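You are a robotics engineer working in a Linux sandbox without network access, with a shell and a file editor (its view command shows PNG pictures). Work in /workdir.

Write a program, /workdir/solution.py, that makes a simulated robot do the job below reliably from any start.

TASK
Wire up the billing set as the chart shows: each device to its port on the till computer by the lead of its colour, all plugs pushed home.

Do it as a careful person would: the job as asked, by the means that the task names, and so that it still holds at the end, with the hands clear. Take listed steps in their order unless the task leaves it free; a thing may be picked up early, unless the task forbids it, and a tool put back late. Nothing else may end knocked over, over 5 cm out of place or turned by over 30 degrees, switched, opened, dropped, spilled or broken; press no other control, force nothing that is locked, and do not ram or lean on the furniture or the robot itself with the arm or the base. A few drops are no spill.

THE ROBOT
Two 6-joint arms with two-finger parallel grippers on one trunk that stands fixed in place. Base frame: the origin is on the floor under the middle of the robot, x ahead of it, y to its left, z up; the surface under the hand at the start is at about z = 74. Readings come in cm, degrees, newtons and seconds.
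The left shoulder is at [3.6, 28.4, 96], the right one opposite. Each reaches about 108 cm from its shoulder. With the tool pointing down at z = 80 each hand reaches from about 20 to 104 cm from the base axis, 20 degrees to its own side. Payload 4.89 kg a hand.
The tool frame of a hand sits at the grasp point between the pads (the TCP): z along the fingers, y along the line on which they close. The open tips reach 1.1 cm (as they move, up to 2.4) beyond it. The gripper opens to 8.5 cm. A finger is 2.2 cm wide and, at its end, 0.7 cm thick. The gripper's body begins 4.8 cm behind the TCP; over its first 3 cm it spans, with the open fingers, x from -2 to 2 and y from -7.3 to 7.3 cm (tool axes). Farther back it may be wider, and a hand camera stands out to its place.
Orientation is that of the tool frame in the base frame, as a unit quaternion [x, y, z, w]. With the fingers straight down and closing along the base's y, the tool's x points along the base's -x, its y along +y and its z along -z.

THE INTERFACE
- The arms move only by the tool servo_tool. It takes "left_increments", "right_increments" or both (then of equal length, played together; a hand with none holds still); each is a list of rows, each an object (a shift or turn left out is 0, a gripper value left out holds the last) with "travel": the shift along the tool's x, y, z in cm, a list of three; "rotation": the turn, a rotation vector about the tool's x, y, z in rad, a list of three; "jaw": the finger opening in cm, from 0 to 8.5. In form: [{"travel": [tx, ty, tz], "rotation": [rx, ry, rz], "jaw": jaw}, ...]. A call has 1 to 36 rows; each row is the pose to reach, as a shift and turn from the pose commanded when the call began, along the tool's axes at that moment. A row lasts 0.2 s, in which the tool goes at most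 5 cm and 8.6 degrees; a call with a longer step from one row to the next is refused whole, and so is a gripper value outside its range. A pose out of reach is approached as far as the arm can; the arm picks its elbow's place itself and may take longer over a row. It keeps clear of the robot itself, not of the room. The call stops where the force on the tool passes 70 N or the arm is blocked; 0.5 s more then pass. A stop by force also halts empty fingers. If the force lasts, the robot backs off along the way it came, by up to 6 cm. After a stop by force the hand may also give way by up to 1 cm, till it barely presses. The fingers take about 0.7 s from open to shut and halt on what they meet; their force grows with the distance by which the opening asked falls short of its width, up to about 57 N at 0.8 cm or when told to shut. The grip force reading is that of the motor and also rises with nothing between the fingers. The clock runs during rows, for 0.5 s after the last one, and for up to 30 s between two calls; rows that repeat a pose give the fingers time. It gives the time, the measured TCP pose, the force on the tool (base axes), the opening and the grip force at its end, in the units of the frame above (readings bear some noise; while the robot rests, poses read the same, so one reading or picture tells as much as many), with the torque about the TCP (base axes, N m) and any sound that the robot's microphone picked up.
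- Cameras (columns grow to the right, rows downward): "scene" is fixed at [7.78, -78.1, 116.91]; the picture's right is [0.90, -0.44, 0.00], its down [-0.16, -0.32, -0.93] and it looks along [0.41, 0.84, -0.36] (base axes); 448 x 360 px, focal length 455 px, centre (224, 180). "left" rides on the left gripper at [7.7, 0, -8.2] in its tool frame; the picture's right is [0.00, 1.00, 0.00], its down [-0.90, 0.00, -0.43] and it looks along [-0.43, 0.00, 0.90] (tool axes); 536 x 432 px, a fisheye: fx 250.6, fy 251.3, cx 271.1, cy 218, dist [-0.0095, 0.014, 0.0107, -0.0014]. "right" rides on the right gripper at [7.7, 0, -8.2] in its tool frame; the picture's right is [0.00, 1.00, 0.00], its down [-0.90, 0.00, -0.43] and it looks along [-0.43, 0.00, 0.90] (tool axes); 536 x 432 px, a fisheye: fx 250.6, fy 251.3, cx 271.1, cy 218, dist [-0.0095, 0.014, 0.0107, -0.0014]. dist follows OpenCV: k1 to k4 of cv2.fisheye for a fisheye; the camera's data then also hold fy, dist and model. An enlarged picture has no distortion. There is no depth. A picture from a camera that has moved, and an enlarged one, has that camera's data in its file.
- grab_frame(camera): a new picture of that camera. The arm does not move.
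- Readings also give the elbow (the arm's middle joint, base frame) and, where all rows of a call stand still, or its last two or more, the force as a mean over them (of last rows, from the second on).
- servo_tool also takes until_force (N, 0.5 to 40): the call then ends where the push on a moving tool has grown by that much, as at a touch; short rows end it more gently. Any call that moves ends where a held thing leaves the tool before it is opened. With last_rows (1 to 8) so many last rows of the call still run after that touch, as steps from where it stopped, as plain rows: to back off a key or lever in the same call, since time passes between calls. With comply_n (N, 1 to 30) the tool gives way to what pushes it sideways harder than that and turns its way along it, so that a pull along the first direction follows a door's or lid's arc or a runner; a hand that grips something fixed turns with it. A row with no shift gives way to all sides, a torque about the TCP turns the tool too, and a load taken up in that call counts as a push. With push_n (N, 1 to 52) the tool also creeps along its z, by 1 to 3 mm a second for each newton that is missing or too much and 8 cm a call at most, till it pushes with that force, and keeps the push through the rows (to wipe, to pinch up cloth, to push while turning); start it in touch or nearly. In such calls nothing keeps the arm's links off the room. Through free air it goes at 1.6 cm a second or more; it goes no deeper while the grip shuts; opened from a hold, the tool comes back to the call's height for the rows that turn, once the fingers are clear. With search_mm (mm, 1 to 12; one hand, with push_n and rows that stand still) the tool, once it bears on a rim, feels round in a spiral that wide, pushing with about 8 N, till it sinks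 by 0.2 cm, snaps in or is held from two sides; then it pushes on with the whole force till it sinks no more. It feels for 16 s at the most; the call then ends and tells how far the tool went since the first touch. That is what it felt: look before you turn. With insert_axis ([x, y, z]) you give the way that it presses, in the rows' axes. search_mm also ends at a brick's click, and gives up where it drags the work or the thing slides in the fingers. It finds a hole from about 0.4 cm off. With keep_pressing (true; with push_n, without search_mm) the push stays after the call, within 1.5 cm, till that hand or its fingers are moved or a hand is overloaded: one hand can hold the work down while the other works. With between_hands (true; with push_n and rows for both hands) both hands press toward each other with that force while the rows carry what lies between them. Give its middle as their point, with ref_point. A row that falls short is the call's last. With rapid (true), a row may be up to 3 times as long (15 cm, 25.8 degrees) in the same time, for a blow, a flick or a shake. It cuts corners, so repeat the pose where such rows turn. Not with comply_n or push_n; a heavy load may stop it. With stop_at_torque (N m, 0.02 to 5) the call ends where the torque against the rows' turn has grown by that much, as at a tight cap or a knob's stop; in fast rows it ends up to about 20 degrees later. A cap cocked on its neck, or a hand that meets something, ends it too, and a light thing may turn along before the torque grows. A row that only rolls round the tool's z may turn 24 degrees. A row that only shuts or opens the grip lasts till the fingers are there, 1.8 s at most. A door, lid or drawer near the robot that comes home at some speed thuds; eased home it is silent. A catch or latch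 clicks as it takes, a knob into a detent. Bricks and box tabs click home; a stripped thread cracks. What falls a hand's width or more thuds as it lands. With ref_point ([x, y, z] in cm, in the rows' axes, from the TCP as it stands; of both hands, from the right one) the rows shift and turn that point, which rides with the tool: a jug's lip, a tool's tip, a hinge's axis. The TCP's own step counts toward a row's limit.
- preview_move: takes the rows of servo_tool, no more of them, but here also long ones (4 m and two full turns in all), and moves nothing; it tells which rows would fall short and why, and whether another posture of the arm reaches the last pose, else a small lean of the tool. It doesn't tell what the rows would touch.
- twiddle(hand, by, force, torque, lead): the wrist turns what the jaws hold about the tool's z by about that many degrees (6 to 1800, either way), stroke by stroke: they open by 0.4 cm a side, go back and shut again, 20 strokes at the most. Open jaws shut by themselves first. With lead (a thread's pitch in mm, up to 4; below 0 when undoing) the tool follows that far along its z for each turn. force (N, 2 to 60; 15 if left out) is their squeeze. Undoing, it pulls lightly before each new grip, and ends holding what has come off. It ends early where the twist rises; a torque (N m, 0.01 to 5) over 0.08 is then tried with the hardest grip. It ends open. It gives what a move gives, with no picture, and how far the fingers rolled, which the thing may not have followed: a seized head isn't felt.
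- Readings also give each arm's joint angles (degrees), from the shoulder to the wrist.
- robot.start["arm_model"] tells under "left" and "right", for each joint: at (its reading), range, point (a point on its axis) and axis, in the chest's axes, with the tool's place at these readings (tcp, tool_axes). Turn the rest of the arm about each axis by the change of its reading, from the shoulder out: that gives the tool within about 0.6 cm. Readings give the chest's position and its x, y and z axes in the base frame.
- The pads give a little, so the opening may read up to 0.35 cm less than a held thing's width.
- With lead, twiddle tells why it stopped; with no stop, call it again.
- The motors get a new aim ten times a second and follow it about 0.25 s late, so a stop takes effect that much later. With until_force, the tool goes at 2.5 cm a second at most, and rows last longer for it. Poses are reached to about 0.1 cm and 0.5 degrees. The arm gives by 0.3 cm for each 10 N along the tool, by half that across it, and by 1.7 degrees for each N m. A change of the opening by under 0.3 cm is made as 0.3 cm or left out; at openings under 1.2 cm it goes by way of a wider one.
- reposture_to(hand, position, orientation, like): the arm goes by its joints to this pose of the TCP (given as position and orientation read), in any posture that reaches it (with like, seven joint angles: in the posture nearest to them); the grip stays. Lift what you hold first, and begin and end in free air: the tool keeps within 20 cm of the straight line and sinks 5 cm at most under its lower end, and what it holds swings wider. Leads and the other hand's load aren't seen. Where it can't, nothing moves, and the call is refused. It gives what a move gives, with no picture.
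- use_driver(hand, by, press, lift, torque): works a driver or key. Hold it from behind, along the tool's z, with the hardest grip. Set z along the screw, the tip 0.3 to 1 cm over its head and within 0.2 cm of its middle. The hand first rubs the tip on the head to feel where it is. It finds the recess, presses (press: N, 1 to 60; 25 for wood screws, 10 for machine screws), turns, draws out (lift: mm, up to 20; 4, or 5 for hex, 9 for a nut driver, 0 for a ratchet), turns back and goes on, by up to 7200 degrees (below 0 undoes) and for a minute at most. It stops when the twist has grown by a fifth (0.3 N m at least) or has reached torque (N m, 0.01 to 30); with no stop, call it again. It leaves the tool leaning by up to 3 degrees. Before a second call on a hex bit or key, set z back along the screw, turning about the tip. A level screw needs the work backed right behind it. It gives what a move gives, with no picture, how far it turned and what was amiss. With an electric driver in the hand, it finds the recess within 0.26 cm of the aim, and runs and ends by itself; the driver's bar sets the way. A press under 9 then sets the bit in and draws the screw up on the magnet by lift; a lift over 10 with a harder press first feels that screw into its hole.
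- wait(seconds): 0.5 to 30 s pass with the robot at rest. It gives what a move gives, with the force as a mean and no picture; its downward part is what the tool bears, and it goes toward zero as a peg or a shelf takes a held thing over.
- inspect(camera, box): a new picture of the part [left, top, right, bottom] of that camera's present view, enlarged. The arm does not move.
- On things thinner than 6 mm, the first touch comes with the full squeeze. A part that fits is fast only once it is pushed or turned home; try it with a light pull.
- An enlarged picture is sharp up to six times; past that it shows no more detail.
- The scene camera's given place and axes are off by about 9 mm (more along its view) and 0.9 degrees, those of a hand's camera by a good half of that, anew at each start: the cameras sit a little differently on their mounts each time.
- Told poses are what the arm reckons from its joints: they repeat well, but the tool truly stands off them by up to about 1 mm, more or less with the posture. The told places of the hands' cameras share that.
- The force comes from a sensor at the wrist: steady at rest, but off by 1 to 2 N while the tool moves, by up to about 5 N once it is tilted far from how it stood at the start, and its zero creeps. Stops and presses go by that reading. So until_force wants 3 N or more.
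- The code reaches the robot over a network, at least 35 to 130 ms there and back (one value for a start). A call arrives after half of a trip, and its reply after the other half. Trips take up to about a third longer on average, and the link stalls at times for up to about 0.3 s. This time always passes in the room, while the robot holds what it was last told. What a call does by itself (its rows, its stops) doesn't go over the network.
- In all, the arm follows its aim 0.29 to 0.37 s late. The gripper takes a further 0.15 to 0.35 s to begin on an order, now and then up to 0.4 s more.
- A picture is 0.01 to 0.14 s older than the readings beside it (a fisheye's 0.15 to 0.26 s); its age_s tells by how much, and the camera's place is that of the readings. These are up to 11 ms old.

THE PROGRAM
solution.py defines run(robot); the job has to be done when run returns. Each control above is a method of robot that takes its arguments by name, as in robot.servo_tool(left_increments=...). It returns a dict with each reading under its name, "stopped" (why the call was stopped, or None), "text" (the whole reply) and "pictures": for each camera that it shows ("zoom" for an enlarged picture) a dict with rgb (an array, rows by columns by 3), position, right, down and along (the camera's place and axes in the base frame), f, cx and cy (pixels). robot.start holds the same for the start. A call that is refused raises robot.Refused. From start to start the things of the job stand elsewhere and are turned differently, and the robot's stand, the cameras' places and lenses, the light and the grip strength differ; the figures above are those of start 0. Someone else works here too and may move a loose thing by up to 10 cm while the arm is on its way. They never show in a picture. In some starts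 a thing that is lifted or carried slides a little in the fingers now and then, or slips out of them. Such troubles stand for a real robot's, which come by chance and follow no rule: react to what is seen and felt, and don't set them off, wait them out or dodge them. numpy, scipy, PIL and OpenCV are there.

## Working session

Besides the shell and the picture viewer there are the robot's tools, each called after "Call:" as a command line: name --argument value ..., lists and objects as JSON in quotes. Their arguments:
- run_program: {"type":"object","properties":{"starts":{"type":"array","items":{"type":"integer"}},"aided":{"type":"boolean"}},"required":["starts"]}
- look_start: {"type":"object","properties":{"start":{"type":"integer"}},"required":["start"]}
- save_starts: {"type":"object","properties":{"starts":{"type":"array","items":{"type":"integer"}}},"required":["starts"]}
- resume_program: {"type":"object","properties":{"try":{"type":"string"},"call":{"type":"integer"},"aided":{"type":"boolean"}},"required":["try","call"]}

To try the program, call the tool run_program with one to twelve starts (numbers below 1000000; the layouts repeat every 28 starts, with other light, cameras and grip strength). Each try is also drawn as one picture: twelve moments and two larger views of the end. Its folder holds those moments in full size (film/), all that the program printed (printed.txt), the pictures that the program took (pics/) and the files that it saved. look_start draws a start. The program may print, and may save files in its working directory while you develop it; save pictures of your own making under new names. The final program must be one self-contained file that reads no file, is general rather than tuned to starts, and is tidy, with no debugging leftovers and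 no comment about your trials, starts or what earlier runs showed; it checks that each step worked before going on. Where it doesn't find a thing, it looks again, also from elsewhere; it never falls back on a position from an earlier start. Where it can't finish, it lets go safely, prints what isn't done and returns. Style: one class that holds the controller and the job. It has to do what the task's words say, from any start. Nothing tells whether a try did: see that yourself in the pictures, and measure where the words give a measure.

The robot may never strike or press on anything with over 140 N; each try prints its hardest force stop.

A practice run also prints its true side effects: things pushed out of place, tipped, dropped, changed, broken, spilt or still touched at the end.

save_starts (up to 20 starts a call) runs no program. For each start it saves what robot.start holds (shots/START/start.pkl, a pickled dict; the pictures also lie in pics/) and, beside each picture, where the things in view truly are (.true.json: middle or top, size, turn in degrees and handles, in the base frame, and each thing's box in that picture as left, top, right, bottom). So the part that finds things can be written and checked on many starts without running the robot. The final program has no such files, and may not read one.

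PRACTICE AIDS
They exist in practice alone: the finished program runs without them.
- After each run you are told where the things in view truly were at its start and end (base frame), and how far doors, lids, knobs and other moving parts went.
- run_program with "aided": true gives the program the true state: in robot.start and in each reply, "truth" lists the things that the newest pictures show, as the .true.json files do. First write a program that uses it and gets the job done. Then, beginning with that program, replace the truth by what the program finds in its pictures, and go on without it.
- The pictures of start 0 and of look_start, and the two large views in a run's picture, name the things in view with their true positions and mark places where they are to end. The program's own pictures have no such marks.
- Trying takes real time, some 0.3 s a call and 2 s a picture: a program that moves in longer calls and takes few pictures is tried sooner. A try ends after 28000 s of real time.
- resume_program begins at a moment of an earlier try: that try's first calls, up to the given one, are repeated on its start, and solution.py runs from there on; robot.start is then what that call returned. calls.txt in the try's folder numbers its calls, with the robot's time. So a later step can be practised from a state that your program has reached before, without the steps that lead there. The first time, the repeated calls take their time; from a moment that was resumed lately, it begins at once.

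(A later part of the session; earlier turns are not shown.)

```bash
cd /workdir && sed -n 1,300p src/d_job.py
```

```text
    # ----- the leads on the table -----

    def survey(self, shift):
        """Look down on the counter with both cameras; note where the plugs and cables lie."""
        spots = {hand: np.array([shift[0], shift[1] + SIDE[hand] * 17 - 3, 0]) for hand in HANDS}
        self.move({hand: (located(self.counter, 95, spot - (7.5, 0, 0)), tool_axes(0, 0))
                   for hand, spot in spots.items()}, dict.fromkeys(HANDS, 8.5), hold=2)
        self.read_table([self.look(hand, located(self.counter, TABLE_Z, spot - (11, 0, 0)), 35)
                         for hand, spot in spots.items()])

    def read_table(self, views):
        """Work out from a left and a right view where each lead lies, and which others lie on it."""
        self.grid = grid = table_grid(self.counter[:2] - (31, 38), self.counter[:2] + (8, 34.5))
        eyes = [view["eye"] for view in views]
        left, right = (lead_masks(view, grid) for view in views)
        on_left = grid[..., 1] > np.mean(eyes, axis=0)[1]
        masks = {colour: np.where(on_left, left[colour], right[colour]) for colour in COLOURS}
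        self.others = {colour: other_leads(masks, colour) for colour in COLOURS}
        self.plugs, self.courses, self.covers = {}, {}, {}
        for colour in COLOURS:
            seated = [self.seat_of(colour, end) for end in ENDS if (colour, end) in self.filled]
            plugs = [place for place in find_plugs(masks[colour], grid, colour, eyes)
                     if clearance(located(place, LYING_Z, [[0, 0, 0]]), self.blocks()) > 0][:2 - len(seated)]
            while len(plugs + seated) < 2:
                bulk = cv2.blur(masks[colour], (15, 15))
                start = (plugs + seated + [grid.reshape(-1, 3)[bulk.argmax()]])[0]
                guess = guess_plug(masks, grid, colour, start)
                self.note("guess", colour, guess)
                if guess is None:
                    break
                plugs.append(guess)
            self.plugs[colour], self.covers[colour] = sorted(plugs, key=lambda place: -place[1]), []
            if len(plugs + seated) == 2:
                self.courses[colour] = trace_cable(masks, grid, colour, *self.plugs[colour], *seated)
                self.covers[colour] = covered_by(masks, grid, colour, self.courses[colour])

    def loop(self, colour):
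        """The course of a lead between its sockets, as it lies or as it is going to."""
        if colour in self.courses and not self.open_ends(colour):
            return self.courses[colour]
        return loop_between([self.socket(colour, end) for end in ENDS])

    def wired(self):
        return [colour for colour in COLOURS if not self.open_ends(colour)]

    def loops_over(self, colour, earlier=()):
        """The wired leads that lie on this one, and those of the earlier leads that are going to."""
        points = self.courses[colour][::20] if colour in self.courses else self.plugs[colour]
        return ([other for other in self.covers[colour] if other in self.wired()]
                + [other for other in earlier if max(depth_in(self.loop(other), point) for point in points) > 0])

    def near_loop(self, place, earlier=()):
        """Whether the fingers might catch the loop of a wired or an earlier lead at a place."""
        axis = located(place, 0, patch_points((-0.3, 0.6, 1.5), [0]))
        return any(distance_to(self.loop(other), axis) < (2.4 if other in earlier else 1.6)
                   for other in [*self.wired(), *earlier])

    def on_counter(self, place):
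        return -27 < place[0] - self.counter[0] < 0 and -31 < place[1] - self.counter[1] < 31

    # ----- planning -----

    def room(self, hand, place, width, side=0):
        """How much the housings and the arm's own base leave to spare for taking something at a place."""
        place, width = gripped(place, width, side)
        position, axes = grasp_pose(place, 0.35, UPRIGHT if side else TILT)
        wrist = (position - 27 * axes[:, 2])[:2] - ARM_BASE[hand]
        if np.linalg.norm(wrist) > 85 or abs(wrap(place[2]) - bearing(wrist)) > 160 or abs(wrap(place[2])) > 175:
            return -5.0
        return min((np.linalg.norm(wrist) - 28.5) / 2,
                   clearance(position + gripper_points(width + GAPE) @ axes.T, self.blocks()) - 0.4)

    def snag(self, colour, place, width, side=0):
        """How much the other leads hinder a grasp at a place, and whether one has failed there."""
        plugs = [(plug, plug_block(other)) for other, places in self.plugs.items() for plug in places
                 if other != colour or np.linalg.norm((plug - place)[:2]) > 1.5]
        crowd = crowding(self.others[colour], self.grid, place, width)
        buried = overlaid(self.others[colour], self.grid, place, width)
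        missed = any(np.linalg.norm((place - other)[:2]) < 1.5 for other in self.missed)
        barred = clearance(finger_points(*gripped(place, width, side)), plugs) < 0.05 or (width == CABLE and crowd > 0.1)
        return TOO_AWKWARD * (1.5 * barred + buried + missed) + min(crowd, 1.5)

    def snarl(self, colour, plugs, loops):
        """How badly a lead with these loose plugs would be caught, once wired, on the loops over it.

        It can be drawn out from under them, unless a plug lies within one.
        """
        if len(plugs) == 2 and not any(depth_in(self.loop(other), plug) > 0 for other in loops for plug in plugs):
            return 0.0
        sockets = [self.socket(colour, end)[1] for end in ENDS]
        ends = [plug[1] for plug in plugs] + [self.socket(colour, end)[1] for end in ENDS if (colour, end) in self.filled]
        strands = [self.socket(other, end)[1] for other in loops for end in ENDS]
        detour = 2 * (np.ptp(sockets + [y for y in strands if min(ends) - 2 < y < max(ends) + 2]) - np.ptp(sockets))
        return len(set(loops)) + detour / 10 + TOO_AWKWARD * (np.ptp(sockets) + detour > LEAD_SPAN - 2)

    def exposure(self, colour, plugs, earlier=()):
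        """How badly the loops of the wired and the earlier leads hinder a lead with these loose plugs."""
        return (self.snarl(colour, plugs, self.loops_over(colour, earlier))
                + 3.5 * sum(self.near_loop(plug, earlier) for plug in plugs))

    def cramped(self, colour, hand, plug):
        """How badly a hand lacks room at a plug; less so if that could be moved by its ends.

        A plug that has yet to be drawn there needs some room to spare.
        """
        width = PLUG[colour][0]
        spare = min(min(np.linalg.norm((plug - now)[:2]) for now in self.plugs[colour]) / 4, 1.2)
        if self.room(hand, plug, width) > spare:
            return 0.0
        lack = spare / 2 - max(self.room(hand, plug, width, side) for side in (1, -1))
        return 6.0 if lack < 0 else 12 + 2 * min(lack, 4)

    def grasps(self, colour, plugs, earlier=()):
        """How awkward it is to wire a lead with these loose plugs, and which hand takes which."""
        if len(plugs) == 2 and abs(plugs[0][1] - plugs[1][1]) > 28:
            choices = [dict(zip(HANDS, sorted(plugs, key=lambda plug: -plug[1])))]
        else:
            choices = [{hand: plug} for hand in HANDS for plug in plugs]

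        def cost(choice):
            return sum(self.snag(colour, plug, PLUG[colour][0]) + self.cramped(colour, hand, plug)
                       + (len(choice) == 1) * self.single_handed(colour, hand, plug) for hand, plug in choice.items())

        best = min(choices, key=cost)
        left_out = [plug for plug in plugs if not any(plug is taken for taken in best.values())]
        return (cost(best) + sum(min(self.cramped(colour, hand, plug) for hand in HANDS) for plug in left_out) / 2
                + self.exposure(colour, plugs, earlier)), best

    def takeable(self, colour):
        holds = self.grasps(colour, self.plugs[colour])[1]
        return not any(self.cramped(colour, hand, plug) for hand, plug in holds.items())

    def single_handed(self, colour, hand, plug):
        """The drawback of wiring just one plug with this hand: it should suit the plug's and the socket's side."""
        return (len(self.open_ends(colour)) - SIDE[hand] * plug[1] / 30
                + 2 * (self.end_for(colour, hand) == "device" and hand != DEVICE_HAND[colour]))

    def end_for(self, colour, hand):
        """The end of a lead that this hand is to plug in."""
        return self.open_ends(colour)[0 if hand == DEVICE_HAND[colour] else -1]

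    def order_cost(self, order, haste):
        """How awkward it is to wire the leads in this order, as each one's loop falls on the later ones."""
        return sum(self.exposure(colour, self.plugs[colour], order[:k]) + k * haste[colour]
                   + 2.5 * len(set(self.covers[colour]) & set(order[k:])) for k, colour in enumerate(order))

    def haste(self, colour):
        """What speaks for wiring a lead early: it lies far back, is half wired, or has to be drawn free."""
        depth = self.counter[0] - np.mean(self.plugs[colour], axis=0)[0]
        return 2 * (len(self.open_ends(colour)) == 1) + 1.5 * (not self.takeable(colour)) - 0.06 * depth

    def best_order(self):
        """The best order for the loose leads; the reader's has to wait for the printer to move."""
        ready = [colour for colour in COLOURS if self.plugs[colour] and colour in self.places]
        waiting = self.printer_excess() > 0.8
        haste = {colour: self.haste(colour) for colour in ready}
        first = {colour: min(self.grasps(colour, self.plugs[colour])[0], TOO_AWKWARD) / 6 + 2.5 * self.setbacks[colour]
                 for colour in ready if not (waiting and colour == "red")}
        orders = [order for order in itertools.permutations(ready) if order and order[0] in first
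                  and not (waiting and "red" in order and "blue" in order[order.index("red"):])]
        best = min(orders, key=lambda order: first[order[0]] + self.order_cost(order, haste), default=())
        self.note("order", "".join(str(c)[0] for c in best), self.order_cost(best, haste), {c[0]: v for c, v in first.items()}, {c[0]: "".join(o[0] for o in v) for c, v in self.covers.items() if v})  # dev
        return best

    def tug_holds(self, colour):
        """How a hand could take a lead: the effort, the hand, the place, width and side, and how far along it is."""
        course = self.courses[colour]
        arc = arc_lengths(course)
        holds = [(plug, PLUG[colour][0], side, length)
                 for plug, length in zip(self.plugs[colour], (0, arc[-1])) for side in (0, 1, -1)]
        for k in np.searchsorted(arc, np.arange(6, arc[-1] - 7, 2.5)):
            yaw = bearing(course[k - 6] - course[k + 6])
            holds += [(np.array([*course[k, :2], wrap(yaw + turn)]), CABLE, 0, arc[k]) for turn in (0, 180)]
        for (place, width, side, length), hand in itertools.product(holds, HANDS):
            effort = (self.snag(colour, place, width, side) + 2 * (width == CABLE) + 2.5 * abs(side)
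                      + abs(wrap(place[2] - 90 * side)) / 60 + max(-SIDE[hand] * place[1], 0) / 5)
            if effort < TOO_AWKWARD and self.room(hand, place, width, side) > 0 and not self.near_loop(place):
                yield effort, hand, place, width, side, length

    def tug_result(self, colour, earlier, place, target, length):
        """How awkward a lead is left, and how much disorder is made, by drawing it from a place to a target.

        The place lies this far along the lead.
        """
        course, plugs = self.courses[colour], self.plugs[colour]
        whole, path = arc_lengths(course)[-1], np.linspace(place, target, 20)[3:]
        ends = [drawn_along(end, place, target, part)
                for end, part in zip([*plugs, course[-1]], (length, whole - length))]
        slack = max(whole - np.linalg.norm((ends[0] - ends[1])[:2]), 0)
        taut = len(plugs) == 1 and (ends.pop() != course[-1]).any()
        if (taut or not all(map(self.on_counter, ends))
                or any(distance_to(self.loop(other), path) < 1.8 for other in self.wired())):
            return np.inf, np.inf
        crossed = sum(distance_to(self.courses[other], path) < 0.8 for other in earlier if other in self.courses)
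        return (self.grasps(colour, ends, earlier)[0], 2 * crossed + slack * len(plugs) ** 2 / 10
                + sum(self.snag(colour, end, PLUG[colour][0] + 1) for end in ends) / 3)

    def tug_plans(self, colour, earlier):
        """Ways to draw a lead to where its plugs are freer, also of the earlier leads' loops, the best first.

        Each is its cost, the hand, the place, width and side of what that takes, and the place to draw it to.
        """
        plans, present = [], self.grasps(colour, self.plugs[colour], earlier)[0]
        wanted = present - 1 + 2 * int(self.setbacks[colour])
        limit = present if earlier and self.takeable(colour) else 40
        for effort, hand, place, width, side, length in sorted(self.tug_holds(colour), key=lambda hold: hold[0]):
            least = min([plan[0] + 2 for plan in plans] + [limit])
            for distance, way in itertools.product((4, 7, 10, 14, 19, 25), range(0, 360, 20)):
                target, cost = place + distance * heading(way), effort + distance / 5
                if width != CABLE:
                    target[2] = bearing(target - self.courses[colour][0 if length else -1])
                if cost < least and self.on_counter(target) and self.room(hand, target, width, side) > 0.3:
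                    result, trouble = self.tug_result(colour, earlier, place, target, length)
                    if result < wanted and cost + result + trouble < least:
                        least = cost + result + trouble
                        plans.append((least, hand, place, width, side, target))
        return sorted(plans, key=lambda plan: plan[0])

    # ----- taking and leaving -----

    def take(self, colour, holds, width, side=0):
        """Close the hands on a lead at {hand: place}, on its plugs or, if that thin, its cable."""
        cable = width == CABLE
        tilt = UPRIGHT if cable or side else TILT
        goals, openings = {}, {}
        for hand, place in holds.items():
            spot, span = gripped(place, width, side)
            goals[hand], openings[hand] = raised(grasp_pose(spot, 0, tilt), 11), span + GAPE
        failed = [hand for hand, pose in goals.items() if not self.reaches(hand, pose, raised(pose, -11))]
        if failed: self.note("NO REACH", failed, holds)  # dev
        idle = {hand: self.parked(hand) for hand in HANDS if hand not in holds}
        if failed or not self.move({**goals, **idle}, openings, hold=2):
            self.missed += [holds[hand] for hand in failed or holds]
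            return False
        places = {}
        for hand, place in holds.items():
            places[hand], crowd = self.look_closely(hand, colour, place, width, side)
            if places[hand] is None:
                self.note("NOT SEEN CLOSE", hand, colour, place)
                self.missed.append(place)
                return False
            height = 0.08 if cable else 0.45 if side else 0.6 if crowd > 0.1 else 0.33
            goals[hand] = grasp_pose(gripped(places[hand], width, side)[0], height, tilt)
        self.move({hand: raised(pose, 2) for hand, pose in goals.items()}, hold=0)
        if not self.move(goals, step=0.5, until_force=10):
            failed = [max(goals, key=lambda hand: self.force(hand)[2])]
        if all(self.pose(hand)[0][2] < pose[0][2] + 0.25 for hand, pose in goals.items()):
            self.shut(goals)
            expected, tolerance = (3.45, 0.85) if side else (width, 0.25 if cable else 0.14)
            failed = [hand for hand in goals if abs(self.width(hand) - expected) > tolerance]
        if failed or max(self.pose(hand)[0][2] for hand in goals) > 76.9: self.note("grasp", colour, failed, {hand: (self.width(hand), self.pose(hand)[0][2]) for hand in goals})  # dev
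        if failed:
            self.missed += [places[hand] for hand in failed]
            self.release(openings)
        elif not cable and not side:
            for hand, place in places.items():
                self.note_grip(hand, colour, place, TABLE_Z + PLUG[colour][1] / 2)
        return not failed

    def look_closely(self, hand, colour, place, width, side):
        """The exact place of the plug or cable under a hand, or None, and how crowded it is there."""
        view = self.look(hand, located(place, LYING_Z, [0, 0, 0]), 19)
        grid = table_grid(place[:2] - 6, place[:2] + 6)
        masks = lead_masks(view, grid)
        found = (find_cable(masks[colour], grid, place) if width == CABLE else
                 [align_front(masks[colour], grid, seen, colour, view["eye"])
                  for seen in find_plugs(masks[colour], grid, colour, [view["eye"]])])
        others = other_leads(masks, colour)
        for seen in found:
            if (np.linalg.norm((seen - place)[:2]) < 1.8 and abs(wrap(seen[2] - place[2])) < 25
                    and self.room(hand, seen, width, side) > -0.3 and not overlaid(others, grid, seen, width)):
                return seen, crowding(others, grid, seen, width)
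        return None, 0.0

    def shut(self, hands):
        self.move({hand: self.aim[hand] for hand in hands}, dict.fromkeys(hands, 0.0), hold=3, touching=True)

    def note_grip(self, hand, colour, place, z):
        """Remember where in the hand a plug sits that lay level, and how far off the camera reads that."""
        position, axes = self.pose(hand)
        middle = located(place, z, [0, 0, 0])
        self.grips[hand] = grip = np.r_[(middle - position) @ hand_axes(axes) * (1, 0, 1), 0]
        self.misreadings[hand].append(fit_grip(self.look(hand, middle, 18), grip, colour) - grip)
        self.note("ref", hand, colour, self.misreadings[hand][-1][2:])

    def follow_grip(self, hand, view, colour, tolerance):
        """Note how a view shows the plug in a hand, if its tip has slid by more than this."""
        expected = self.grips[hand] * (1, 0, 1, 1) + np.median(self.misreadings[hand], axis=0)
        seen = fit_grip(view, expected, colour)
        _, _, rise, pitch = seen - expected
        slid = abs(rise + (BODY / 2 + PLUG[colour][2]) * np.radians(pitch)) > tolerance or abs(pitch) > 40 * tolerance
        if slid:
            self.grips[hand] = self.grips[hand] + seen - expected
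        self.grips[hand][1] = 0.7 * held_aside(view, seen, colour)
        self.note("SLID" if slid else "grip", hand, colour, (seen - expected)[2:], self.grips[hand][1])  # dev

    def release(self, openings):
        """Open the hands by so much and lift them off."""
        for hand in openings:
```

```bash
cd /workdir && sed -n 300,590p src/d_job.py; cat src/z_dev.py
```

```text
        for hand in openings:
            self.grips.pop(hand, None)
        self.move({hand: self.aim[hand] for hand in openings}, openings, hold=2, touching=True)
        self.move({hand: raised(self.aim[hand], 2) for hand in openings}, step=1, hold=0)
        self.convey({hand: (self.at_height(hand, 90)[0] - hand_axes(self.aim[hand][1])[:, 0], self.aim[hand][1])
                     for hand in openings})

    def tug(self, colour, earlier=()):
        """Draw a lead across the table to where its plugs can be taken; tells whether that was tried."""
        for cost, hand, place, width, side, target in self.tug_plans(colour, earlier) if colour in self.courses else []:
            (start, span), (end, _) = gripped(place, width, side), gripped(target, width, side)
            if self.reaches(hand, grasp_pose(start, 0), grasp_pose(end, 0)):
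                break
        else:
            return False
        self.note("tug", colour, earlier, cost, hand, place, width, side, target)
        if self.take(colour, {hand: place}, width, side):
            position, axes = self.aim[hand]
            self.move({hand: (position + 1.8 * UP, axes)}, step=1, hold=0)
            turned = level_axes(end[2] - start[2]) @ axes
            self.move({hand: (position + np.r_[(end - start)[:2], 1.8], turned)}, step=0.5, hold=0, until_force=5)
            self.move({hand: self.at_height(hand, position[2] + 0.2)}, step=0.5, until_force=6)
            self.release({hand: span + GAPE})
        return True

    def make_way(self, order):
        """Tug a lead that the first one's loop would catch, or cover where it can't be taken; tells whether one was."""
        for k, colour in enumerate(order[1:], 1):
            plugs = self.plugs[colour]
            caught = self.exposure(colour, plugs, order[:1]) - self.exposure(colour, plugs) > 3
            stuck = order[0] in self.loops_over(colour, order[:1]) and not self.takeable(colour)
            if (caught or stuck) and self.tugs[colour] < 3 and self.tug(colour, order[:k]):
                self.tugs[colour] += 1
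                return True
        return False

    def lay_down(self, colour, hand):
        """Put the plug that a hand holds on a free spot of the table nearby."""
        here, width = self.aim[hand][0], PLUG[colour][0]
        spots = [np.array([here[0] + x, here[1] + y, 0.0]) for x in range(-12, 1) for y in range(-8, 9)]
        spots = [spot for spot in spots if self.on_counter(spot) and self.room(hand, spot, width) > 3]
        self.note("LAY DOWN", colour, hand, self.grips[hand])
        if spots:
            spot = min(spots, key=lambda spot: np.linalg.norm((spot - here)[:2]) + 4 * self.snag(colour, spot, width + 1)
                       + 30 * self.near_loop(spot))
            self.convey({hand: raised(grasp_pose(spot, 0), 4)}, until_force=8)
        self.move({hand: self.at_height(hand, TABLE_Z + FINGERTIP + 0.4)}, step=0.5, until_force=4)
        self.release({hand: width + GAPE})

    def lift_out(self, colour):
        """Lift the held lead, and draw it out from under the loops of the leads already wired."""
        loops = self.loops_over(colour)
        self.note("lift", colour, self.covers[colour], self.snarl(colour, self.plugs[colour], loops))
        poses = {hand: raised(self.aim[hand], 3.5) for hand in self.grips}
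        self.convey(poses)
        if len(self.grips) == 2 and loops and not self.snarl(colour, self.plugs[colour], loops):
            clear = min([self.loop(other)[:, 0].min() - 5 for other in loops] + [self.counter[0] - 20])
            clear = max(clear, 26, self.counter[0] - 27)
            x = {hand: min(self.aim[hand][0][0], clear) for hand in HANDS}
            half = np.sqrt((LEAD_SPAN - 1.6) ** 2 - (x["left"] - x["right"]) ** 2) / 2
            across = bearing((x["left"] - x["right"], 2 * half))
            middle = np.clip(np.mean([self.aim[hand][0][1] for hand in HANDS]),
                             0.9 * (26 - x["right"]), 0.9 * (x["left"] - 26))
            drawn = {hand: (np.array([x[hand], middle + SIDE[hand] * half, poses[hand][0][2]]),
                            tool_axes(across + 90 * (SIDE[hand] - 1), TILT)) for hand in HANDS}
            if self.convey(drawn, until_force=5):
                poses = drawn
        if self.grips:
            front = min(place[0] for place in self.places.values()) - 8
            self.convey({hand: (np.array([min(position[0], front), position[1], CARRYING_Z]), axes)
                         for hand, (position, axes) in poses.items() if hand in self.grips})

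    # ----- plugging -----

    def present(self, colour, end, hand):
        """Bring a hand's plug over the place before a socket, and the other hand out of its way."""
        socket, other = self.socket(colour, end), OTHER[hand]
        aside = self.parked(other)
        if other in self.grips:
            apart = max(27, np.ptp([self.socket(colour, either)[1] for either in ENDS]))
            aside = np.array([self.counter[0] - 10, socket[1] + SIDE[other] * apart, CARRYING_Z]), tool_axes(0, TILT)
        self.convey({hand: raised(plugging_pose(socket, self.grips[hand], 7), 6.5), other: aside})

    def sight(self, colour, end, hand, gap, reach, tolerance=0.33):
        """Hold the plug's tip this far before its socket and see where both are; tells whether it did."""
        socket, gap = self.socket(colour, end), gap + PLUG[colour][2]
        if hand in self.grips:
            self.move({hand: plugging_pose(socket, self.grips[hand], gap)}, step=0.5, hold=2, until_force=12)
        if hand not in self.grips or self.reading["stopped"]:
            return False
        view = self.look(hand, located(socket, SOCKET_Z, [-gap / 2 - 1.4, 0, 0]), 18)
        score, place = find_rim(view, socket, colour, reach)
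        shade = label_shade(view, place)
        label = min(COLOURS, key=lambda other: np.linalg.norm(shade - self.shades[hand][other]))
        self.note("RIM" if score < 0.6 or label != colour else "rim", colour, end, score, label, (place - socket)[:2])  # dev
        if score < 0.3 or label != colour:
            return False
        self.set_socket(colour, end, place)
        self.follow_grip(hand, view, colour, tolerance)
        return True

    def approach(self, colour, end, hand):
        """Bring a plug right before its socket, looking for that anew if it has moved; tells whether it is there."""
        for _ in range(2):
            self.present(colour, end, hand)
            if self.sight(colour, end, hand, 3.5, 1.5) and self.sight(colour, end, hand, 1.3, 0.5):
                return True
            if hand not in self.grips or not self.find_again(hand, colour, end) or hand not in self.grips:
                break
        return False

    def push(self, colour, end, hand, gap):
        """Push the plug in from this gap till it snaps home; if it bears on the rim, feel for the hole.

        A light device slides back to the rail behind it first; after a long way it is drawn out again.
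        """
        socket = self.socket(colour, end)
        ahead = heading(socket[2])
        home, axes = plugging_pose(socket, self.grips[hand], 0)
        if not self.move({hand: (home - gap * ahead, axes)}, step=1, hold=2):
            return False
        home = home + self.aim[hand][0] - self.pose(hand)[0]
        rest, load, snapped, moved, slid = self.force(hand), 0.0, False, True, 0.0
        trace = []  # dev
        while moved and load < 39 and gap > -12 and not snapped and hand in self.grips:
            gap -= 0.45 if load < 6 else 0.25
            moved = self.move({hand: (home - gap * ahead, axes)}, step=0.25, touching=True)
            load, snapped = (rest - self.force(hand)) @ ahead, self.heard_snap()
            if load < 12:
                slid = max((self.pose(hand)[0] - home) @ ahead + 0.5, 0)
            trace.append(f"{(self.pose(hand)[0] - home) @ ahead:.1f}:{load:.0f}")  # dev
        self.move({hand: self.pose(hand)}, touching=True)
        if not snapped and hand in self.grips:
            self.move({hand: self.aim[hand]}, touching=True, push_n=48, search_mm=5, insert_axis=(ahead @ axes).tolist())
            snapped = self.heard_snap()
            self.aim[hand] = self.pose(hand)
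            trace.append(f"SEARCH {(self.pose(hand)[0] - home) @ level_axes(socket[2])} {self.reading.get('heard')} {self.reading['stopped']}")  # dev
        self.note("push" if snapped else "PUSH FAILED", colour, end, " ".join(trace))
        self.set_socket(colour, end, socket + slid * ahead)
        if snapped and slid > 3.5:
            self.draw_aside(colour, end, hand, (3 - slid) * ahead)
        return snapped

    def heard_snap(self):
        return "snap" in str(self.reading.get("heard"))

    def draw_aside(self, colour, end, hand, shift):
        """Slide a device over the table by the seated plug that a hand holds."""
        self.move({hand: (self.aim[hand][0] + shift, self.aim[hand][1])}, step=0.25, touching=True)
        self.set_socket(colour, end, self.socket(colour, end) + shift)

    def leave(self, colour, end, hand):
        """Let go of a seated plug; the printer is first drawn aside by it if the reader needs room."""
        excess = self.printer_excess()
        if (colour, end) == ("blue", "device") and self.filled[colour, end] and excess > 0.3:
            self.draw_aside(colour, end, hand, min(excess, 2.5) * heading(self.places[colour][2] + 90))
        self.release({hand: PLUG[colour][0] + 0.8})


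    def plug_in(self, colour, end, hand):
        """Put the plug that a hand holds into a socket; if that fails twice, the plug is laid down.

        One that neither snaps home nor comes free again is left in the socket, to be checked.
        """
        for _ in range(2 * self.approach(colour, end, hand)):
            _, _, up, pitch = self.grips[hand]
            if not (-3.0 < up < -1.3 and -22 < pitch < 16):
                break
            snapped = self.push(colour, end, hand, PLUG[colour][2] + 0.5)
            if not snapped:
                self.move({hand: (self.aim[hand][0] - 1.5 * heading(self.socket(colour, end)[2]), self.aim[hand][1])}, step=0.5)
            if snapped or not self.sight(colour, end, hand, 1.3, 1.2, 0.12):
                self.filled[colour, end] = snapped
                self.leave(colour, end, hand)
                return
        if hand in self.grips:
            self.lay_down(colour, hand)

    def take_seated(self, colour, end, hand, gap):
        """Close a hand on a plug that sticks in its socket, this far from home."""
        place, width = self.seat_of(colour, end, gap), PLUG[colour][0]
        position, axes = grasp_pose(place, SOCKET_Z - TABLE_Z - 0.3)
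        self.move({hand: (position + (-3, 0, 12), axes), OTHER[hand]: self.parked(OTHER[hand])}, {hand: width + GAPE})
        if self.move({hand: (position + (-0.4, 0, 2.5), axes)}, step=0.5, until_force=8):
            if self.move({hand: (position, axes)}, step=0.5, until_force=8):
                self.shut([hand])
        self.note("take seated", colour, end, gap, self.width(hand))
        if abs(self.width(hand) - width) > 0.2:
            self.release({hand: width + 0.8})
            return False
        self.note_grip(hand, colour, place, SOCKET_Z)
        return True

    def wire(self, order):
        """One go at the first of these leads: free it or the others, or take its loose plugs and put them in."""
        colour = order[0]
        awkward, holds = self.grasps(colour, self.plugs[colour])
        tugged = (awkward >= TOO_AWKWARD or not self.takeable(colour)) and self.tug(colour)
        if not tugged and self.make_way(order):
            return
        if not tugged and self.takeable(colour) and self.take(colour, holds, PLUG[colour][0]):
            self.lift_out(colour)
            for hand in (DEVICE_HAND[colour], OTHER[DEVICE_HAND[colour]]):
                if hand in self.grips:
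                    self.plug_in(colour, self.end_for(colour, hand), hand)
        if self.open_ends(colour):
            self.setbacks[colour] += 0.2 if tugged else 1

    def check(self, colour, end):
        """See whether a plug is home; one that isn't is pushed again or counted as loose."""
        hand, snapped, best = DEVICE_HAND[colour], self.filled[colour, end], (0.0, 0.0)
        for yaw in (0, 22, -22):
            socket = self.socket(colour, end)
            target = located(socket, LABEL_Z, [0, 0, 0])
            self.move({hand: viewpoint(target, 21, socket[2] + yaw, 16), OTHER[hand]: self.parked(OTHER[hand])},
                      {hand: 8.5}, hold=2)
            view = self.look(hand, target - (1, 0, 1), 12)
            contrast, place = find_labels(view, socket, (1.5, 1.5), {colour: 0}, self.shades[hand], turns=(0,))
            place, misfit = fit_labels(view, place, {colour: 0})
            place[2] = socket[2]
            score, gap = plug_gap(view, place, colour)
            rim = find_rim(view, place, colour, 0.3)[0]
            self.note("check" if contrast > 0.2 and misfit < 0.08 and score > 0.3 and gap < 0.3 and rim < 0.5 else "CHECK", colour, end, place - socket, contrast, misfit, rim, score, gap)
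            if contrast < 0.1 or misfit > 0.08:
                continue
            if rim > 0.85:
                del self.filled[colour, end]
                return False
            if score > 0.25 and gap < (0.4 if snapped else 0.1):
                self.filled[colour, end] = True
                return True
            self.set_socket(colour, end, place)
            best = max(best, (score, gap))
        if snapped and best[0] <= 0.25:
            return True
        del self.filled[colour, end]
        if self.take_seated(colour, end, hand, best[1]):
            self.push(colour, end, hand, best[1])
            self.filled[colour, end] = True
            self.leave(colour, end, hand)
        return False

    def work(self):
        """Wire one lead after another, till all plugs are seen to be home."""
        self.find_counter()
        for hand in HANDS:
            self.calibrate(hand)
        shifts = itertools.cycle(((3, 6), (-3, -6), (0, 0)))
        shift = (0, 0)
        for _ in range(30):
            self.find_set()
            complete = len(self.filled) == len(COLOURS) * len(ENDS)
            doubtful = sorted((key for key, sure in self.filled.items() if complete or not sure),
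                              key=lambda key: -self.socket(*key)[1])
            if all([self.check(*key) for key in doubtful]) and complete:
                return True
            if self.printer_excess() > 0.8 and self.filled.get(("blue", "device")):
                if self.take_seated("blue", "device", "left", 0):
                    self.leave("blue", "device", "left")
            self.survey(shift)
            order = self.best_order()
            if order:
                self.wire(order)
            if not order or self.open_ends(order[0]):
                shift = next(shifts)
        return False

    def run(self):
        """Do the job, take the hands away, and tell what is left undone."""
        try:
            done = self.work()
        except (RuntimeError, self.robot.Refused) as error:
            done = False
            print(f"Stopped: {error}")
        for hand in list(self.grips):
            self.move({hand: self.at_height(hand, TABLE_Z + FINGERTIP + 0.4)}, step=0.5, until_force=4)
            self.release({hand: 3.0})
        self.move({hand: self.at_height(hand, 102) for hand in HANDS})
        self.move({hand: self.parked(hand) for hand in HANDS})
        for colour, end in itertools.product(COLOURS, ENDS):
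            if not self.filled.get((colour, end)):
                print(f"Not done: the {colour} lead is not home in the {DEVICE[colour] if end == 'device' else end}.")
        if not done and sum(self.filled.values()) == len(COLOURS) * len(ENDS):
            print("Not done: some plugs could not be seen to be home.")


import pickle, sys, time, traceback
np.set_printoptions(precision=2, suppress=True, linewidth=220)


class Tap:
    def __init__(s, robot):
        s.r, s.start, s.n, s.truth, s.Refused = robot, robot.start, 0, None, robot.Refused
    def __getattr__(s, name):
        def call(**kw):
            s.n += 1
            r = getattr(s.r, name)(**kw)
            if r.get('truth'): s.truth = r['truth']
            return r
        return call


def fmt(w):
    if isinstance(w, (float, np.floating)): return f'{w:.2f}'
    if isinstance(w, (list, tuple)): return '(' + ' '.join(map(fmt, w)) + ')'
    if isinstance(w, dict): return '{' + ' '.join(f'{k}:{fmt(v)}' for k, v in w.items()) + '}'
    return str(w)


class Dev(Wiring):
    def __init__(s, robot):
        s.log = open('log.txt', 'w'); s.views = []
        super().__init__(Tap(robot))
    def note(s, *words):
        s.log.write(f"[{s.robot.n} {s.reading['clock']:.0f}s] " + ' '.join(map(fmt, words)) + '\n'); s.log.flush()
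    def look(s, hand, target, half):
        v = super().look(hand, target, half)
        m = {k: x for k, x in v.items() if k != 'rgb'}
        L = sys._getframe(1).f_locals
        f = sys._getframe(1)
        while f.f_code.co_name.startswith('<'): f = f.f_back
        m.update(n=s.robot.n, tag=f.f_code.co_name, hand=hand, target=target, mount=s.mount[hand], truth=s.robot.truth,
                 places=dict(s.places), counter=s.counter, filled=dict(s.filled), missed=list(s.missed), grips=dict(s.grips), grip=s.grips.get(hand), end=L.get('end'), width=s.width(hand), shades=s.shades[hand], colour=L.get('colour'), shift=f.f_locals.get('shift'), setbacks=dict(s.setbacks))
        s.views.append(m); pickle.dump(s.views, open('views.pkl', 'wb'))
        return v
    def read_table(s, views):
        super().read_table(views)
        s.note("survey", {c[0]: [np.round(p, 0).astype(int) for p in v] for c, v in s.plugs.items() if v})
    def move(s, goals, *a, **k):
        held = set(s.grips)
        ok = super().move(goals, *a, **k)
        f = sys._getframe(1)
        while f.f_code.co_name in ('convey', 'shut'): f = f.f_back
        if held - set(s.grips): s.note('LOST', held - set(s.grips), f.f_code.co_name)
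        if not ok: s.note('SHORT', f.f_code.co_name, (s.reading['stopped'] or '')[11:75], {h: (g[0] - s.pose(h)[0], s.force(h)) for h, g in goals.items()})
        elif f.f_code.co_name not in ('push', 'draw_aside') and max(np.linalg.norm(s.force(h)) for h in HANDS) > 7: s.note('FORCE', f.f_code.co_name, [s.force(h) for h in HANDS])
        if 'heard' in s.reading and f.f_code.co_name != 'push': s.note('HEARD', f.f_code.co_name, s.reading['heard'])
        return ok


def run(robot):
    w = Dev(robot)
    try: w.run()
    except Exception: w.note('CRASH', traceback.format_exc())
    w.note('END', len(w.filled))
```

```bash
cd /workdir && cat b_haul.py; echo ------; cat res.py; echo -----; cat sq.py; echo -----; cat lg.sh; echo ----; cat sh.py; echo; ls runs | tail -80 | tr '\n' ' '
```

```text
def run(robot):
    w=resumed(robot); w.survey((0,0)); C=w.counter; colour='blue'
    def tr():
        w.robot.grab_frame(camera='scene')
        return [(round(C[0]-t['centre'][0],1),round(t['centre'][1]-C[1],1),round(t['centre'][2]-74,1),round(t['yaw']),round(t['tilt'])) for t in w.robot.truth if t['name']==colour+' plug']
    print(tr())
    if not w.take(colour,{'left':w.plugs[colour][0]},1.7): 
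        p=w.plugs[colour][0]; print('no take',p); return
    w.move({'left':raised(w.aim['left'],3.5)})
    w.move({'right':(located(C,97,[-16,-14,0]),tool_axes(0,0))},{'right':8.5})
    f0=w.force('left')
    for d,y,h in ((15,30,4),(19,31,6),(19,31,12),(19,31,18),(19,31,23),(19,31,27),(19,31,31),(19,31,34)):
        ok=w.move({'left':(np.array([C[0]-d,C[1]+y,76.4+h]),tool_axes(100,TILT))},step=.5,hold=2,until_force=4)
        w.look('right',located(C,TABLE_Z,[-9,-5,0]),35)
        print(d,y,h,ok,w.force('left')-f0,str(tr()).replace('np.float64',''))
------
"""res.py RUN CALL BODY.py : build solution.py that resumes RUN at CALL with the state of the first view after it"""
import sys,pickle,base64,subprocess
run,call,body=sys.argv[1],int(sys.argv[2]),sys.argv[3]
V=pickle.load(open(f'runs/{run}/views.pkl','rb'))
v=next(v for v in V if v['n']>call)
st=dict(places=v['places'],counter=v['counter'],filled=v['filled'],setbacks=v['setbacks'],
  mount={h:[w for w in V if w['hand']==h][-1]['mount'] for h in('left','right')},
  shades={h:[w for w in V if w['hand']==h][-1]['shades'] for h in('left','right')},
  grips=v['grips'])
if 'state' in v: st.update(v['state'])
def plain(x):
    import numpy as np
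    if isinstance(x,np.ndarray): return f'np.array({x.tolist()})'
    if isinstance(x,dict): return '{'+','.join(f'{k!r}:{plain(y)}' for k,y in x.items())+'}'
    if isinstance(x,np.floating): return repr(float(x))
    return repr(x)
open('/tmp/extra.py','w').write(f'''
STATE={plain(st)}
def resumed(robot):
    start=dict(robot.start); start['pictures']={{h:robot.grab_frame(camera=h)['pictures'][h] for h in HANDS}}
    class R:
        def __getattr__(s,n): return getattr(robot,n)
    r=R(); r.start=start
    w=Dev(r); w.__dict__.update(STATE); return w
'''+open(body).read())
subprocess.run(['./mk.sh','/tmp/extra.py'])
-----
import glob,re,sys
for r in sorted(sum((glob.glob('runs/'+p) for p in sys.argv[1:]),[]),key=lambda r:(int(r.split('start')[-1])%28,r)):
    done=set(); seq=[]
    for l in open(r+'/log.txt'):
        w=l.split()
        if len(w)<3: continue
        if w[2]=='lift':
            cov=re.findall(r'[a-z]+',' '.join(w[4:]).split(')')[0]); cov=[c for c in cov if c in('red','blue','white','green','yellow')]
            seq.append(w[3][0].upper()+''.join(('v' if c in done else '^')+c[0] for c in cov)+(w[-1][:3] if w[-1][0] in '123456789' else '')); done.add(w[3])
        elif w[2]=='tug': seq.append('T'+w[3][0]+('~' if ' 0.40 ' in l else '/' if re.search(r'0 -?1 \[',l) else '')+'@'+w[0][1:])
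        elif w[2] in('LAY','NOT','NO','LOST','CHECK','PUSH','CRASH','SLID'): seq.append(w[2].lower()+'@'+w[0][1:])
        elif w[2]=='grasp' and '()' not in l: seq.append('miss@'+w[0][1:])
        elif w[2]=='END': seq.append('='+w[3])
    n=int(r.split('start')[-1]); print(f'{r[5:8]}:{n}({n%28})',' '.join(seq)[:330])
-----
#!/bin/bash
# lg.sh RUN [from to] : log without the routine lines
grep -vE '\] (mount|check|rim|ref|grip|push |survey|seek [a-z]+ True.*None)' runs/$1/log.txt | sed -E 's/ +/ /g; s/\[ /[/g; s/ \]/]/g; s/\.00//g' | awk -v a=${2:-0} -v b=${3:-9999} '{n=substr($1,2)+0; if(n>=a&&n<=b)print}' | cut -c1-${W:-200}
----
"""sh.py RUN from to [cols scale]: surveys with the logged tugs"""
exec(open('pl.py').read().split("if __name__")[0])
r='runs/'+sys.argv[1]; lo,hi=int(sys.argv[2]),int(sys.argv[3]); L=open(r+'/log.txt').read().split('\n'); ims=[]
S=surveys(r)
for k,(a,b) in enumerate(S):
    if not lo<=a['n']<=hi: continue
    o=Off.__new__(Off); o.V=(a,b); o.plugs={}; o.grid=table_grid(a['counter'][:2]-(31,38),a['counter'][:2]+(8,34.5)); im=o.top()
    nxt=S[k+1][0]['n'] if k+1<len(S) else 1e9; txt=[]
    for l in L:
        w=l.split()
        if len(w)>2 and l[0]=='[' and a['n']<int(w[0][1:])<nxt:
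            if w[2]=='tug':
                p,t=[np.array(x.split(),float) for x in re.findall(r'\[([-\d. ]+)\]',l)]
                cv2.arrowedLine(im,o.px(p),o.px(t),(255,0,255),2,tipLength=.15); txt.append('T'+w[3][0]+('('+''.join(x[0] for x in re.findall('[a-z]+',re.search(r'\((.*?)\)',l).group(1)))+')'))
            if w[2]=='order': txt.append(w[3])
            if w[2] in('lift','LAY','NOT','NO','LOST'): txt.append(w[2]+' '+w[3][:5])
    cv2.putText(im,' '.join(txt),(5,22),0,.8,(0,255,255),2); ims.append(im)
mont(ims,'view/a.png',int(sys.argv[4]) if len(sys.argv)>4 else 4,float(sys.argv[5]) if len(sys.argv)>5 else .55)

009_start1 009_start10 009_start11 009_start13 009_start2 009_start3 009_start4 009_start5 009_start6 009_start7 009_start8 009_start9 010_start5 011_start9 012_start10 012_start11 012_start13 012_start15 012_start19 012_start2 012_start22 012_start24 012_start3 012_start4 012_start5 012_start8 013_start0 014_start0 015_start0 016_start0 016_start1 016_start10 016_start11 016_start2 016_start3 016_start4 016_start5 016_start6 016_start7 016_start8 016_start9 017_start12 017_start13 017_start14 017_start15 017_start16 017_start17 017_start18 017_start19 017_start20 017_start21 017_start22 017_start23 018_start1 018_start14 018_start15 018_start16 018_start2 018_start23 018_start24 018_start25 018_start26 018_start27 018_start5 018_start8 019_start18 020_start18 021_start30 021_start32 021_start33 021_start34 021_start36 021_start38 021_start39 021_start42 021_start43 021_start45 021_start50 021_start51 022_start50 
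```

```bash
cd /workdir && python3 sq.py '016*' '017*' '018*'; cat pl.py; echo ----; cat sim.py; echo; cat mont.py
```

```text
016:0(0) miss@34 G miss@84 Bvg miss@134 Wvbvg miss@187 Y miss@238 R =10
016:1(1) Tg~@26 miss@32 miss@53 G miss@107 Bvg miss@165 R miss@215 Wvrvg push@251 lay@277 miss@300 miss@322 W lay@359 miss@384 Wvr lay@418 Ty@436 miss@442 miss@469 Y lay@520 miss@546 miss@570 miss@594 miss@618 miss@642 miss@666 =8
018:1(1) G Bvg Wvbvg Ty@182 R Y =10
016:2(2) Tg~@28 miss@33 Tb~@43 miss@49 Tb~@62 miss@68 miss@89 B miss@120 B miss@153 R Tg~@191 miss@197 miss@218 Y miss@269 miss@286 miss@303 miss@320 miss@339 miss@358 miss@377 miss@396 =6
018:2(2) W Tb~@77 miss@82 Tb~@93 no@114 Y^b Tb~@174 G^bvy1.0 Tb~@246 Bvg R =10
016:3(3) miss@36 G miss@88 miss@106 Bvg miss@156 Wvb miss@205 Y Tr@247 miss@253 miss@282 R =10
016:4(4) miss@34 Y Tg~@77 miss@83 Tg~@96 miss@102 miss@121 G no@148 miss@161 G Tb~@185 miss@191 Tb@204 no@205 Tb@212 miss@218 miss@239 B miss@288 Wvy miss@341 R =10
016:5(5) Tg@26 miss@32 miss@53 G Tb~@97 miss@103 miss@123 miss@140 miss@157 miss@175 Y^wvg miss@224 miss@241 miss@258 miss@275 miss@292 miss@309 Tr@319 miss@325 miss@346 R push@362 miss@411 =6
018:5(5) Tg@27 G Tb@100 Bvg Wvbvg Yvg lay@268 check@285 Ty~@290 not@293 Ty~@307 not@310 not@326 Tr~@341 Ty~@367 not@370 Tr~@384 Tr~@410 Tr~@436 Tr~@462 miss@468 Tr~@485 miss@515 not@534 not@550 Tr@564 R lay@626 R lay@663 R lay@700 R lay@737 R lay@774 Ty~@793 miss@799 not@818 R lay@850 R lay@887 not@908 =7
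016:6(6) Tg@26 miss@32 miss@53 G miss@103 Bvg miss@154 Wvbvg miss@203 Y miss@257 R =10
016:7(7) miss@34 G miss@83 Wvg miss@130 miss@148 Ty@158 miss@164 miss@185 Y miss@235 Bvgvy miss@293 R =10
016:8(8) Ty@26 miss@32 miss@53 Y miss@104 Bvy Tg~@147 miss@153 miss@174 Gvy miss@223 W lay@270 miss@288 W push@307 push@331 lay@336 miss@354 W lay@360 miss@378 W lay@412 miss@430 W lay@436 miss@456 W lay@486 miss@506 R miss@553 W lay@567 miss@585 miss@601 W lay@607 miss@625 W lay@631 =9
018:8(8) B^y Tg~@79 Gvb2.6 Y Wvy R check@305 =10
016:9(9) miss@34 G Tb@75 miss@81 miss@102 Bvg miss@152 R miss@200 Wvrvbvg miss@248 Yvr =10
016:10(10) Tg~@26 miss@32 miss@53 W Tg~@92 miss@98 miss@119 G miss@169 Bvwvg miss@221 Y Tr~@268 miss@274 miss@295 R =10
016:11(11) miss@34 Y miss@98 W^b^gvy lay@106 miss@139 W^b^gvy miss@176 G^bvw Tb~@219 miss@225 miss@246 Bvwvg miss@306 R =10
017:12(12) B Tg@87 Gvb Y Wvbvy Tr@257 R =10
017:13(13) Tw~@27 B Wvb^g Gvw push@174 lay@176 Gvw1.0 push@229 check@239 check@241 check@243 Y R =10
017:14(14) G Wvg Tb~@123 Bvg2.6 push@177 check@209 check@211 check@213 Y R check@369 check@371 check@373 Tw~@377 Tw~@397 Tw~@419 Wvbvgvy1.0 lay@465 Wvbvgvy1.0 lay@508 Wvbvgvy1.0 lay@550 Wvbvgvy1.0 lay@586 Wvbvgvy1.0 lay@617 Wvbvgvy1.0 lay@652 Wvbvgvy1.0 lay@687 Wvbvgvy1.0 lay@723 Wvgvy1.0 lay@752 Wvbvgvy1.0 lay@781 Wvbvy1.0 lay@818 Tw~@830
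018:14(14) G Tb~@77 Bvg2.6 Wvbvg1.8 Y R =10
017:15(15) W push@55 check@81 check@83 check@85 W Tb@120 G^bvw1.8 push@163 check@188 check@190 check@192 Yvg Bvwvgvy R =10
018:15(15) W Tb@78 Bvw Gvbvw2.6 Y R =10
017:16(16) Tg@27 G Bvg Y Wvbvgvy1.8 push@216 check@242 check@244 check@246 Wvb1.0 push@278 check@288 check@290 check@292 Tr@303 check@321 check@323 check@325 R check@400 check@402 check@404 check@438 check@440 check@442 check@476 check@478 check@480 check@514 check@516 check@518 check@552 check@554 check@556 check@590 check@592 check@594 c
018:16(16) Tg@27 G push@74 Bvg Y Wvbvgvy1.8 Tr@295 R =10
017:17(17) G^w Tb~@77 Bvg Wvg R Ty@252 Y =10
017:18(18) G Tb@76 Bvg Y Wvbvgvy1.8 R =10
017:19(19) G Tb~@76 miss@81 Tb~@92 miss@98 Tb@109 lost@117 Tb@129 Y Bvgvy Wvbvgvy1.8 Tr~@317 Tr~@337 R =10
017:20(20) G Bvg Wvbvg Y push@210 check@236 check@238 check@240 Tr@262 R =10
017:21(21) G Bvg Y Wvy R =10
017:22(22) G miss@84 Tb~@95 W^bvg Tb@162 Bvg Y R =10
017:23(23) G push@67 check@77 check@79 check@81 push@94 Wvg check@156 check@158 check@160 Yvg check@221 check@223 check@225 Tb@236 check@254 check@256 check@258 Tg~@262 G Tb~@314 Tb@334 Tb@354 Tb@374 Tb~@394 Tb~@414 Tb~@434 Tb~@454 Tb@474 Tb@494 Tb@514 Bvgvy push@574 check@584 check@586 check@588 push@608 R push@673 check@705 check@707 che
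018:23(23) G Wvg Yvg Tb@189 Tb@216 Bvwvgvy lost@253 push@288 check@300 B R Tb~@396 no@416 Tb~@424 miss@449 Tb~@460 miss@485 Tb~@496 miss@521 Tb~@532 not@554 Tb~@569 Tb~@589 not@618 Tb~@626 miss@632 Tb~@650 Tb~@670 Tb~@697 not@719 =9
018:24(24) B Tg~@81 Gvb2.6 R Wvr push@244 check@256 Tw~@267 W Ty@324 Y =10
018:25(25) Tg@27 G Tb@103 Bvg Y Wvgvy R =10
018:26(26) G Bvg Y Wvbvgvy1.8 R =10
018:27(27) Tg@27 G Bvg Wvbvg1.8 R Y =10
exec(open('dv.py').read())
exec(''.join(open(f).read() for f in sorted(glob.glob('/workdir/src/[cd]_*.py'))))
exec(open('src/z_dev.py').read().split('def fmt')[1].split('class Dev')[0].join(['def fmt','']))
COL={'red':(0,0,255),'blue':(255,80,0),'white':(255,255,255),'green':(0,200,0),'yellow':(0,255,255)}
class Off(Wiring):
    def __init__(s,a,b):
        s.places,s.counter=dict(a['places']),a['counter']; f=a['filled']; s.filled=dict(f) if isinstance(f,dict) else dict.fromkeys(f,True)
        s.missed=list(a.get('missed',[])); s.setbacks=collections.Counter(a['setbacks'] if 'missed' in a else {}); s.out=[]; s.V=(a,b); s.read_table([a,b])
    def note(s,*w): s.out.append(' '.join(map(fmt,w)))
    def px(s,p): return tuple(int(x) for x in (np.array(s.grid.shape[1::-1])-1-((np.asarray(p)[:2]-s.grid[0,0,:2])/CELL)[::-1]))
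    def top(s):
        G=s.grid; im=np.where((G[...,1]>np.mean([v['eye'][1] for v in s.V]))[...,None],*[sample(v['rgb'],project(v,G)) for v in s.V])
        im=up((255*(np.nan_to_num(im)/255)**.8).astype(np.uint8)[...,::-1]); cv2.putText(im,f"{s.V[0]['run'].split('_')[-1]} n{s.V[0]['n']}",(5,380),0,.7,(0,0,255),2)
        for c,P in s.plugs.items():
            for p in P: cv2.arrowedLine(im,s.px(p),s.px(p+3*heading(p[2])),(0,0,0),1,tipLength=.3)
        return im
    def tug(s,colour,earlier=()):
        t=time.time(); P=s.tug_plans(colour,earlier) if colour in s.courses else []; s.T=max(s.T,time.time()-t)
        if not P: s.seq.append(f'(no{colour[0]})'); return False
        cost,hand,place,width,roll,target=P[0]; s.seq.append(f"T{colour[0]}{'~'*(width==CABLE)}{'/'*bool(roll)}{cost:.0f}")
        cv2.arrowedLine(s.im,s.px(place),s.px(target),(255,0,255),2,tipLength=.15); cv2.putText(s.im,str(len(s.seq)),s.px(target),0,.6,COL[colour],2)
        course=s.courses[colour]; arc=arc_lengths(course); k=np.linalg.norm(course[:,:2]-place[:2],axis=1).argmin()
        L=arc[k] if width==CABLE else (0 if k<len(arc)/2 else arc[-1])
        ends=[drawn_along(e,place,target,p) for e,p in zip(s.plugs[colour],(L,arc[-1]-L))]
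        new=np.array([[*drawn_along(np.r_[p[:2],0],place,target,abs(a-L))[:2],LYING_Z] for p,a in zip(course,arc)])
        if ends[0][1]<ends[-1][1]: ends=ends[::-1]; new=new[::-1]
        C=s.counter; rel=lambda p:'(%.0f,%.0f,%.0f)'%(C[0]-p[0],p[1]-C[1],p[2])
        if '-d' in sys.argv: s.seq[-1]+=f"[{rel(place)}>{rel(target)} = {''.join(map(rel,ends))}]"
        s.plugs[colour],s.courses[colour]=ends,new; s.redraw(); return True
    def redraw(s):
        M={}
        for c in COLOURS:
            m=np.zeros(s.grid.shape[:2],np.float32); q=lambda P:((P[:,:2]-s.grid[0,0,:2])/CELL)[:,::-1].astype(np.int32)
            if c in s.courses: cv2.polylines(m,[q(s.courses[c])],False,1,4)
            for p in s.plugs[c]: cv2.fillPoly(m,[q(located(p,0,[[-1.4,-.85,0],[1.4,-.85,0],[1.4,.85,0],[-1.4,.85,0]]))],1)
            M[c]=m
        s.others={c:other_leads(M,c) for c in COLOURS}
    def take(s,c,holds,w):
        aw=s.grasps(c,s.plugs[c])[0]; s.seq.append(c[0].upper()+(f'{aw:.0f}' if aw>.9 else '')+'1'*(len(holds)==1)+'^'*len([o for o in s.covers[c] if s.open_ends(o)])); return True
    def lift_out(s,c):
        for o in COLOURS:
            if o!=c and s.open_ends(o) and c not in s.covers[o] and s.plugs[o] and c in s.loops_over(o,[c]): s.covers[o].append(c)
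            elif c in s.covers[o] and s.plugs[o] and c not in s.loops_over(o,[c])[len(s.loops_over(o)):]: s.covers[o].remove(c)
        l=loop_between([s.socket(c,e) for e in ENDS]); s.courses[c]=np.c_[l,0*l[:,0]]
        for e in ENDS: s.filled[c,e]=True
        s.plugs[c]=[]; s.redraw()
        if c=='blue': s.places[c]=beside(s.places[c],max(s.printer_excess(),0))
    def decide(s,im,rounds):
        s.im,s.seq,s.grips,s.T,s.tugs=im,[],{},0,collections.Counter()
        for _ in range(rounds):
            order=s.best_order()
            if not order: break
            s.wire(order)
def surveys(r):
    V=load(r,'survey'); return list(zip(V[::2],V[1::2]))
if __name__=='__main__':
    # pl.py PATTERN k1,k2|all [cols scale]
    ims=[]
    for r in runs(*sys.argv[1].split(',')):
        S=surveys(r)
        for k in (range(len(S)) if sys.argv[2]=='all' else [int(x) for x in sys.argv[2].split(',')]):
            if k>=len(S): continue
            o=Off(*S[k]); im=o.top(); o.decide(im,1 if '-1' in sys.argv else 14); ims.append(im)
            if '-l' in sys.argv:
                for c in COLOURS: cv2.polylines(im,[np.array([o.px(p) for p in loop_between([o.socket(c,e) for e in ENDS])])],False,COL[c],1)
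            if '-q' not in sys.argv: print(r.split('_')[-1],k,' '.join(o.seq),f'[{o.T:.1f}s]',*(o.out if '-v' in sys.argv else []))
    mont(ims,'view/a.png',int(sys.argv[3]) if len(sys.argv)>3 else 3,float(sys.argv[4]) if len(sys.argv)>4 else .6)
----
exec(open('pl.py').read().split("if __name__")[0])
from multiprocessing import Pool
D=pickle.load(open('layouts.pkl','rb'))
def one(n):
    o=Off.__new__(Off); o.__dict__.update(D[n][0]); im=D[n][1].copy(); o.decide(im,16)
    return f"{n}: {' '.join(o.seq)}",im,o.out
ns=[int(x) for x in sys.argv[1].split(',')] if sys.argv[1]!='all' else range(28)
with Pool(2) as p: R=p.map(one,ns,1)
for t,_,out in R: print(t,*(out if '-v' in sys.argv else []))
mont([r[1] for r in R],'view/a.png',int(sys.argv[2]) if len(sys.argv)>2 else 4,float(sys.argv[3]) if len(sys.argv)>3 else .55)

import sys, cv2, numpy as np
def mont(files, out, cols=3, scale=1.0):
    ims=[cv2.imread(f) if isinstance(f,str) else f for f in files]
    ims=[cv2.resize(i,None,fx=scale,fy=scale,interpolation=cv2.INTER_CUBIC if scale>1 else cv2.INTER_AREA) for i in ims]
    h=max(i.shape[0] for i in ims); w=max(i.shape[1] for i in ims)
    rows=(len(ims)+cols-1)//cols
    M=np.zeros((rows*h,cols*w,3),np.uint8)
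    for k,i in enumerate(ims):
        M[(k//cols)*h:(k//cols)*h+i.shape[0],(k%cols)*w:(k%cols)*w+i.shape[1]]=i
    cv2.imwrite(out,M)
if __name__=='__main__':
    mont(sys.argv[4:],sys.argv[1],int(sys.argv[2]),float(sys.argv[3]))
```

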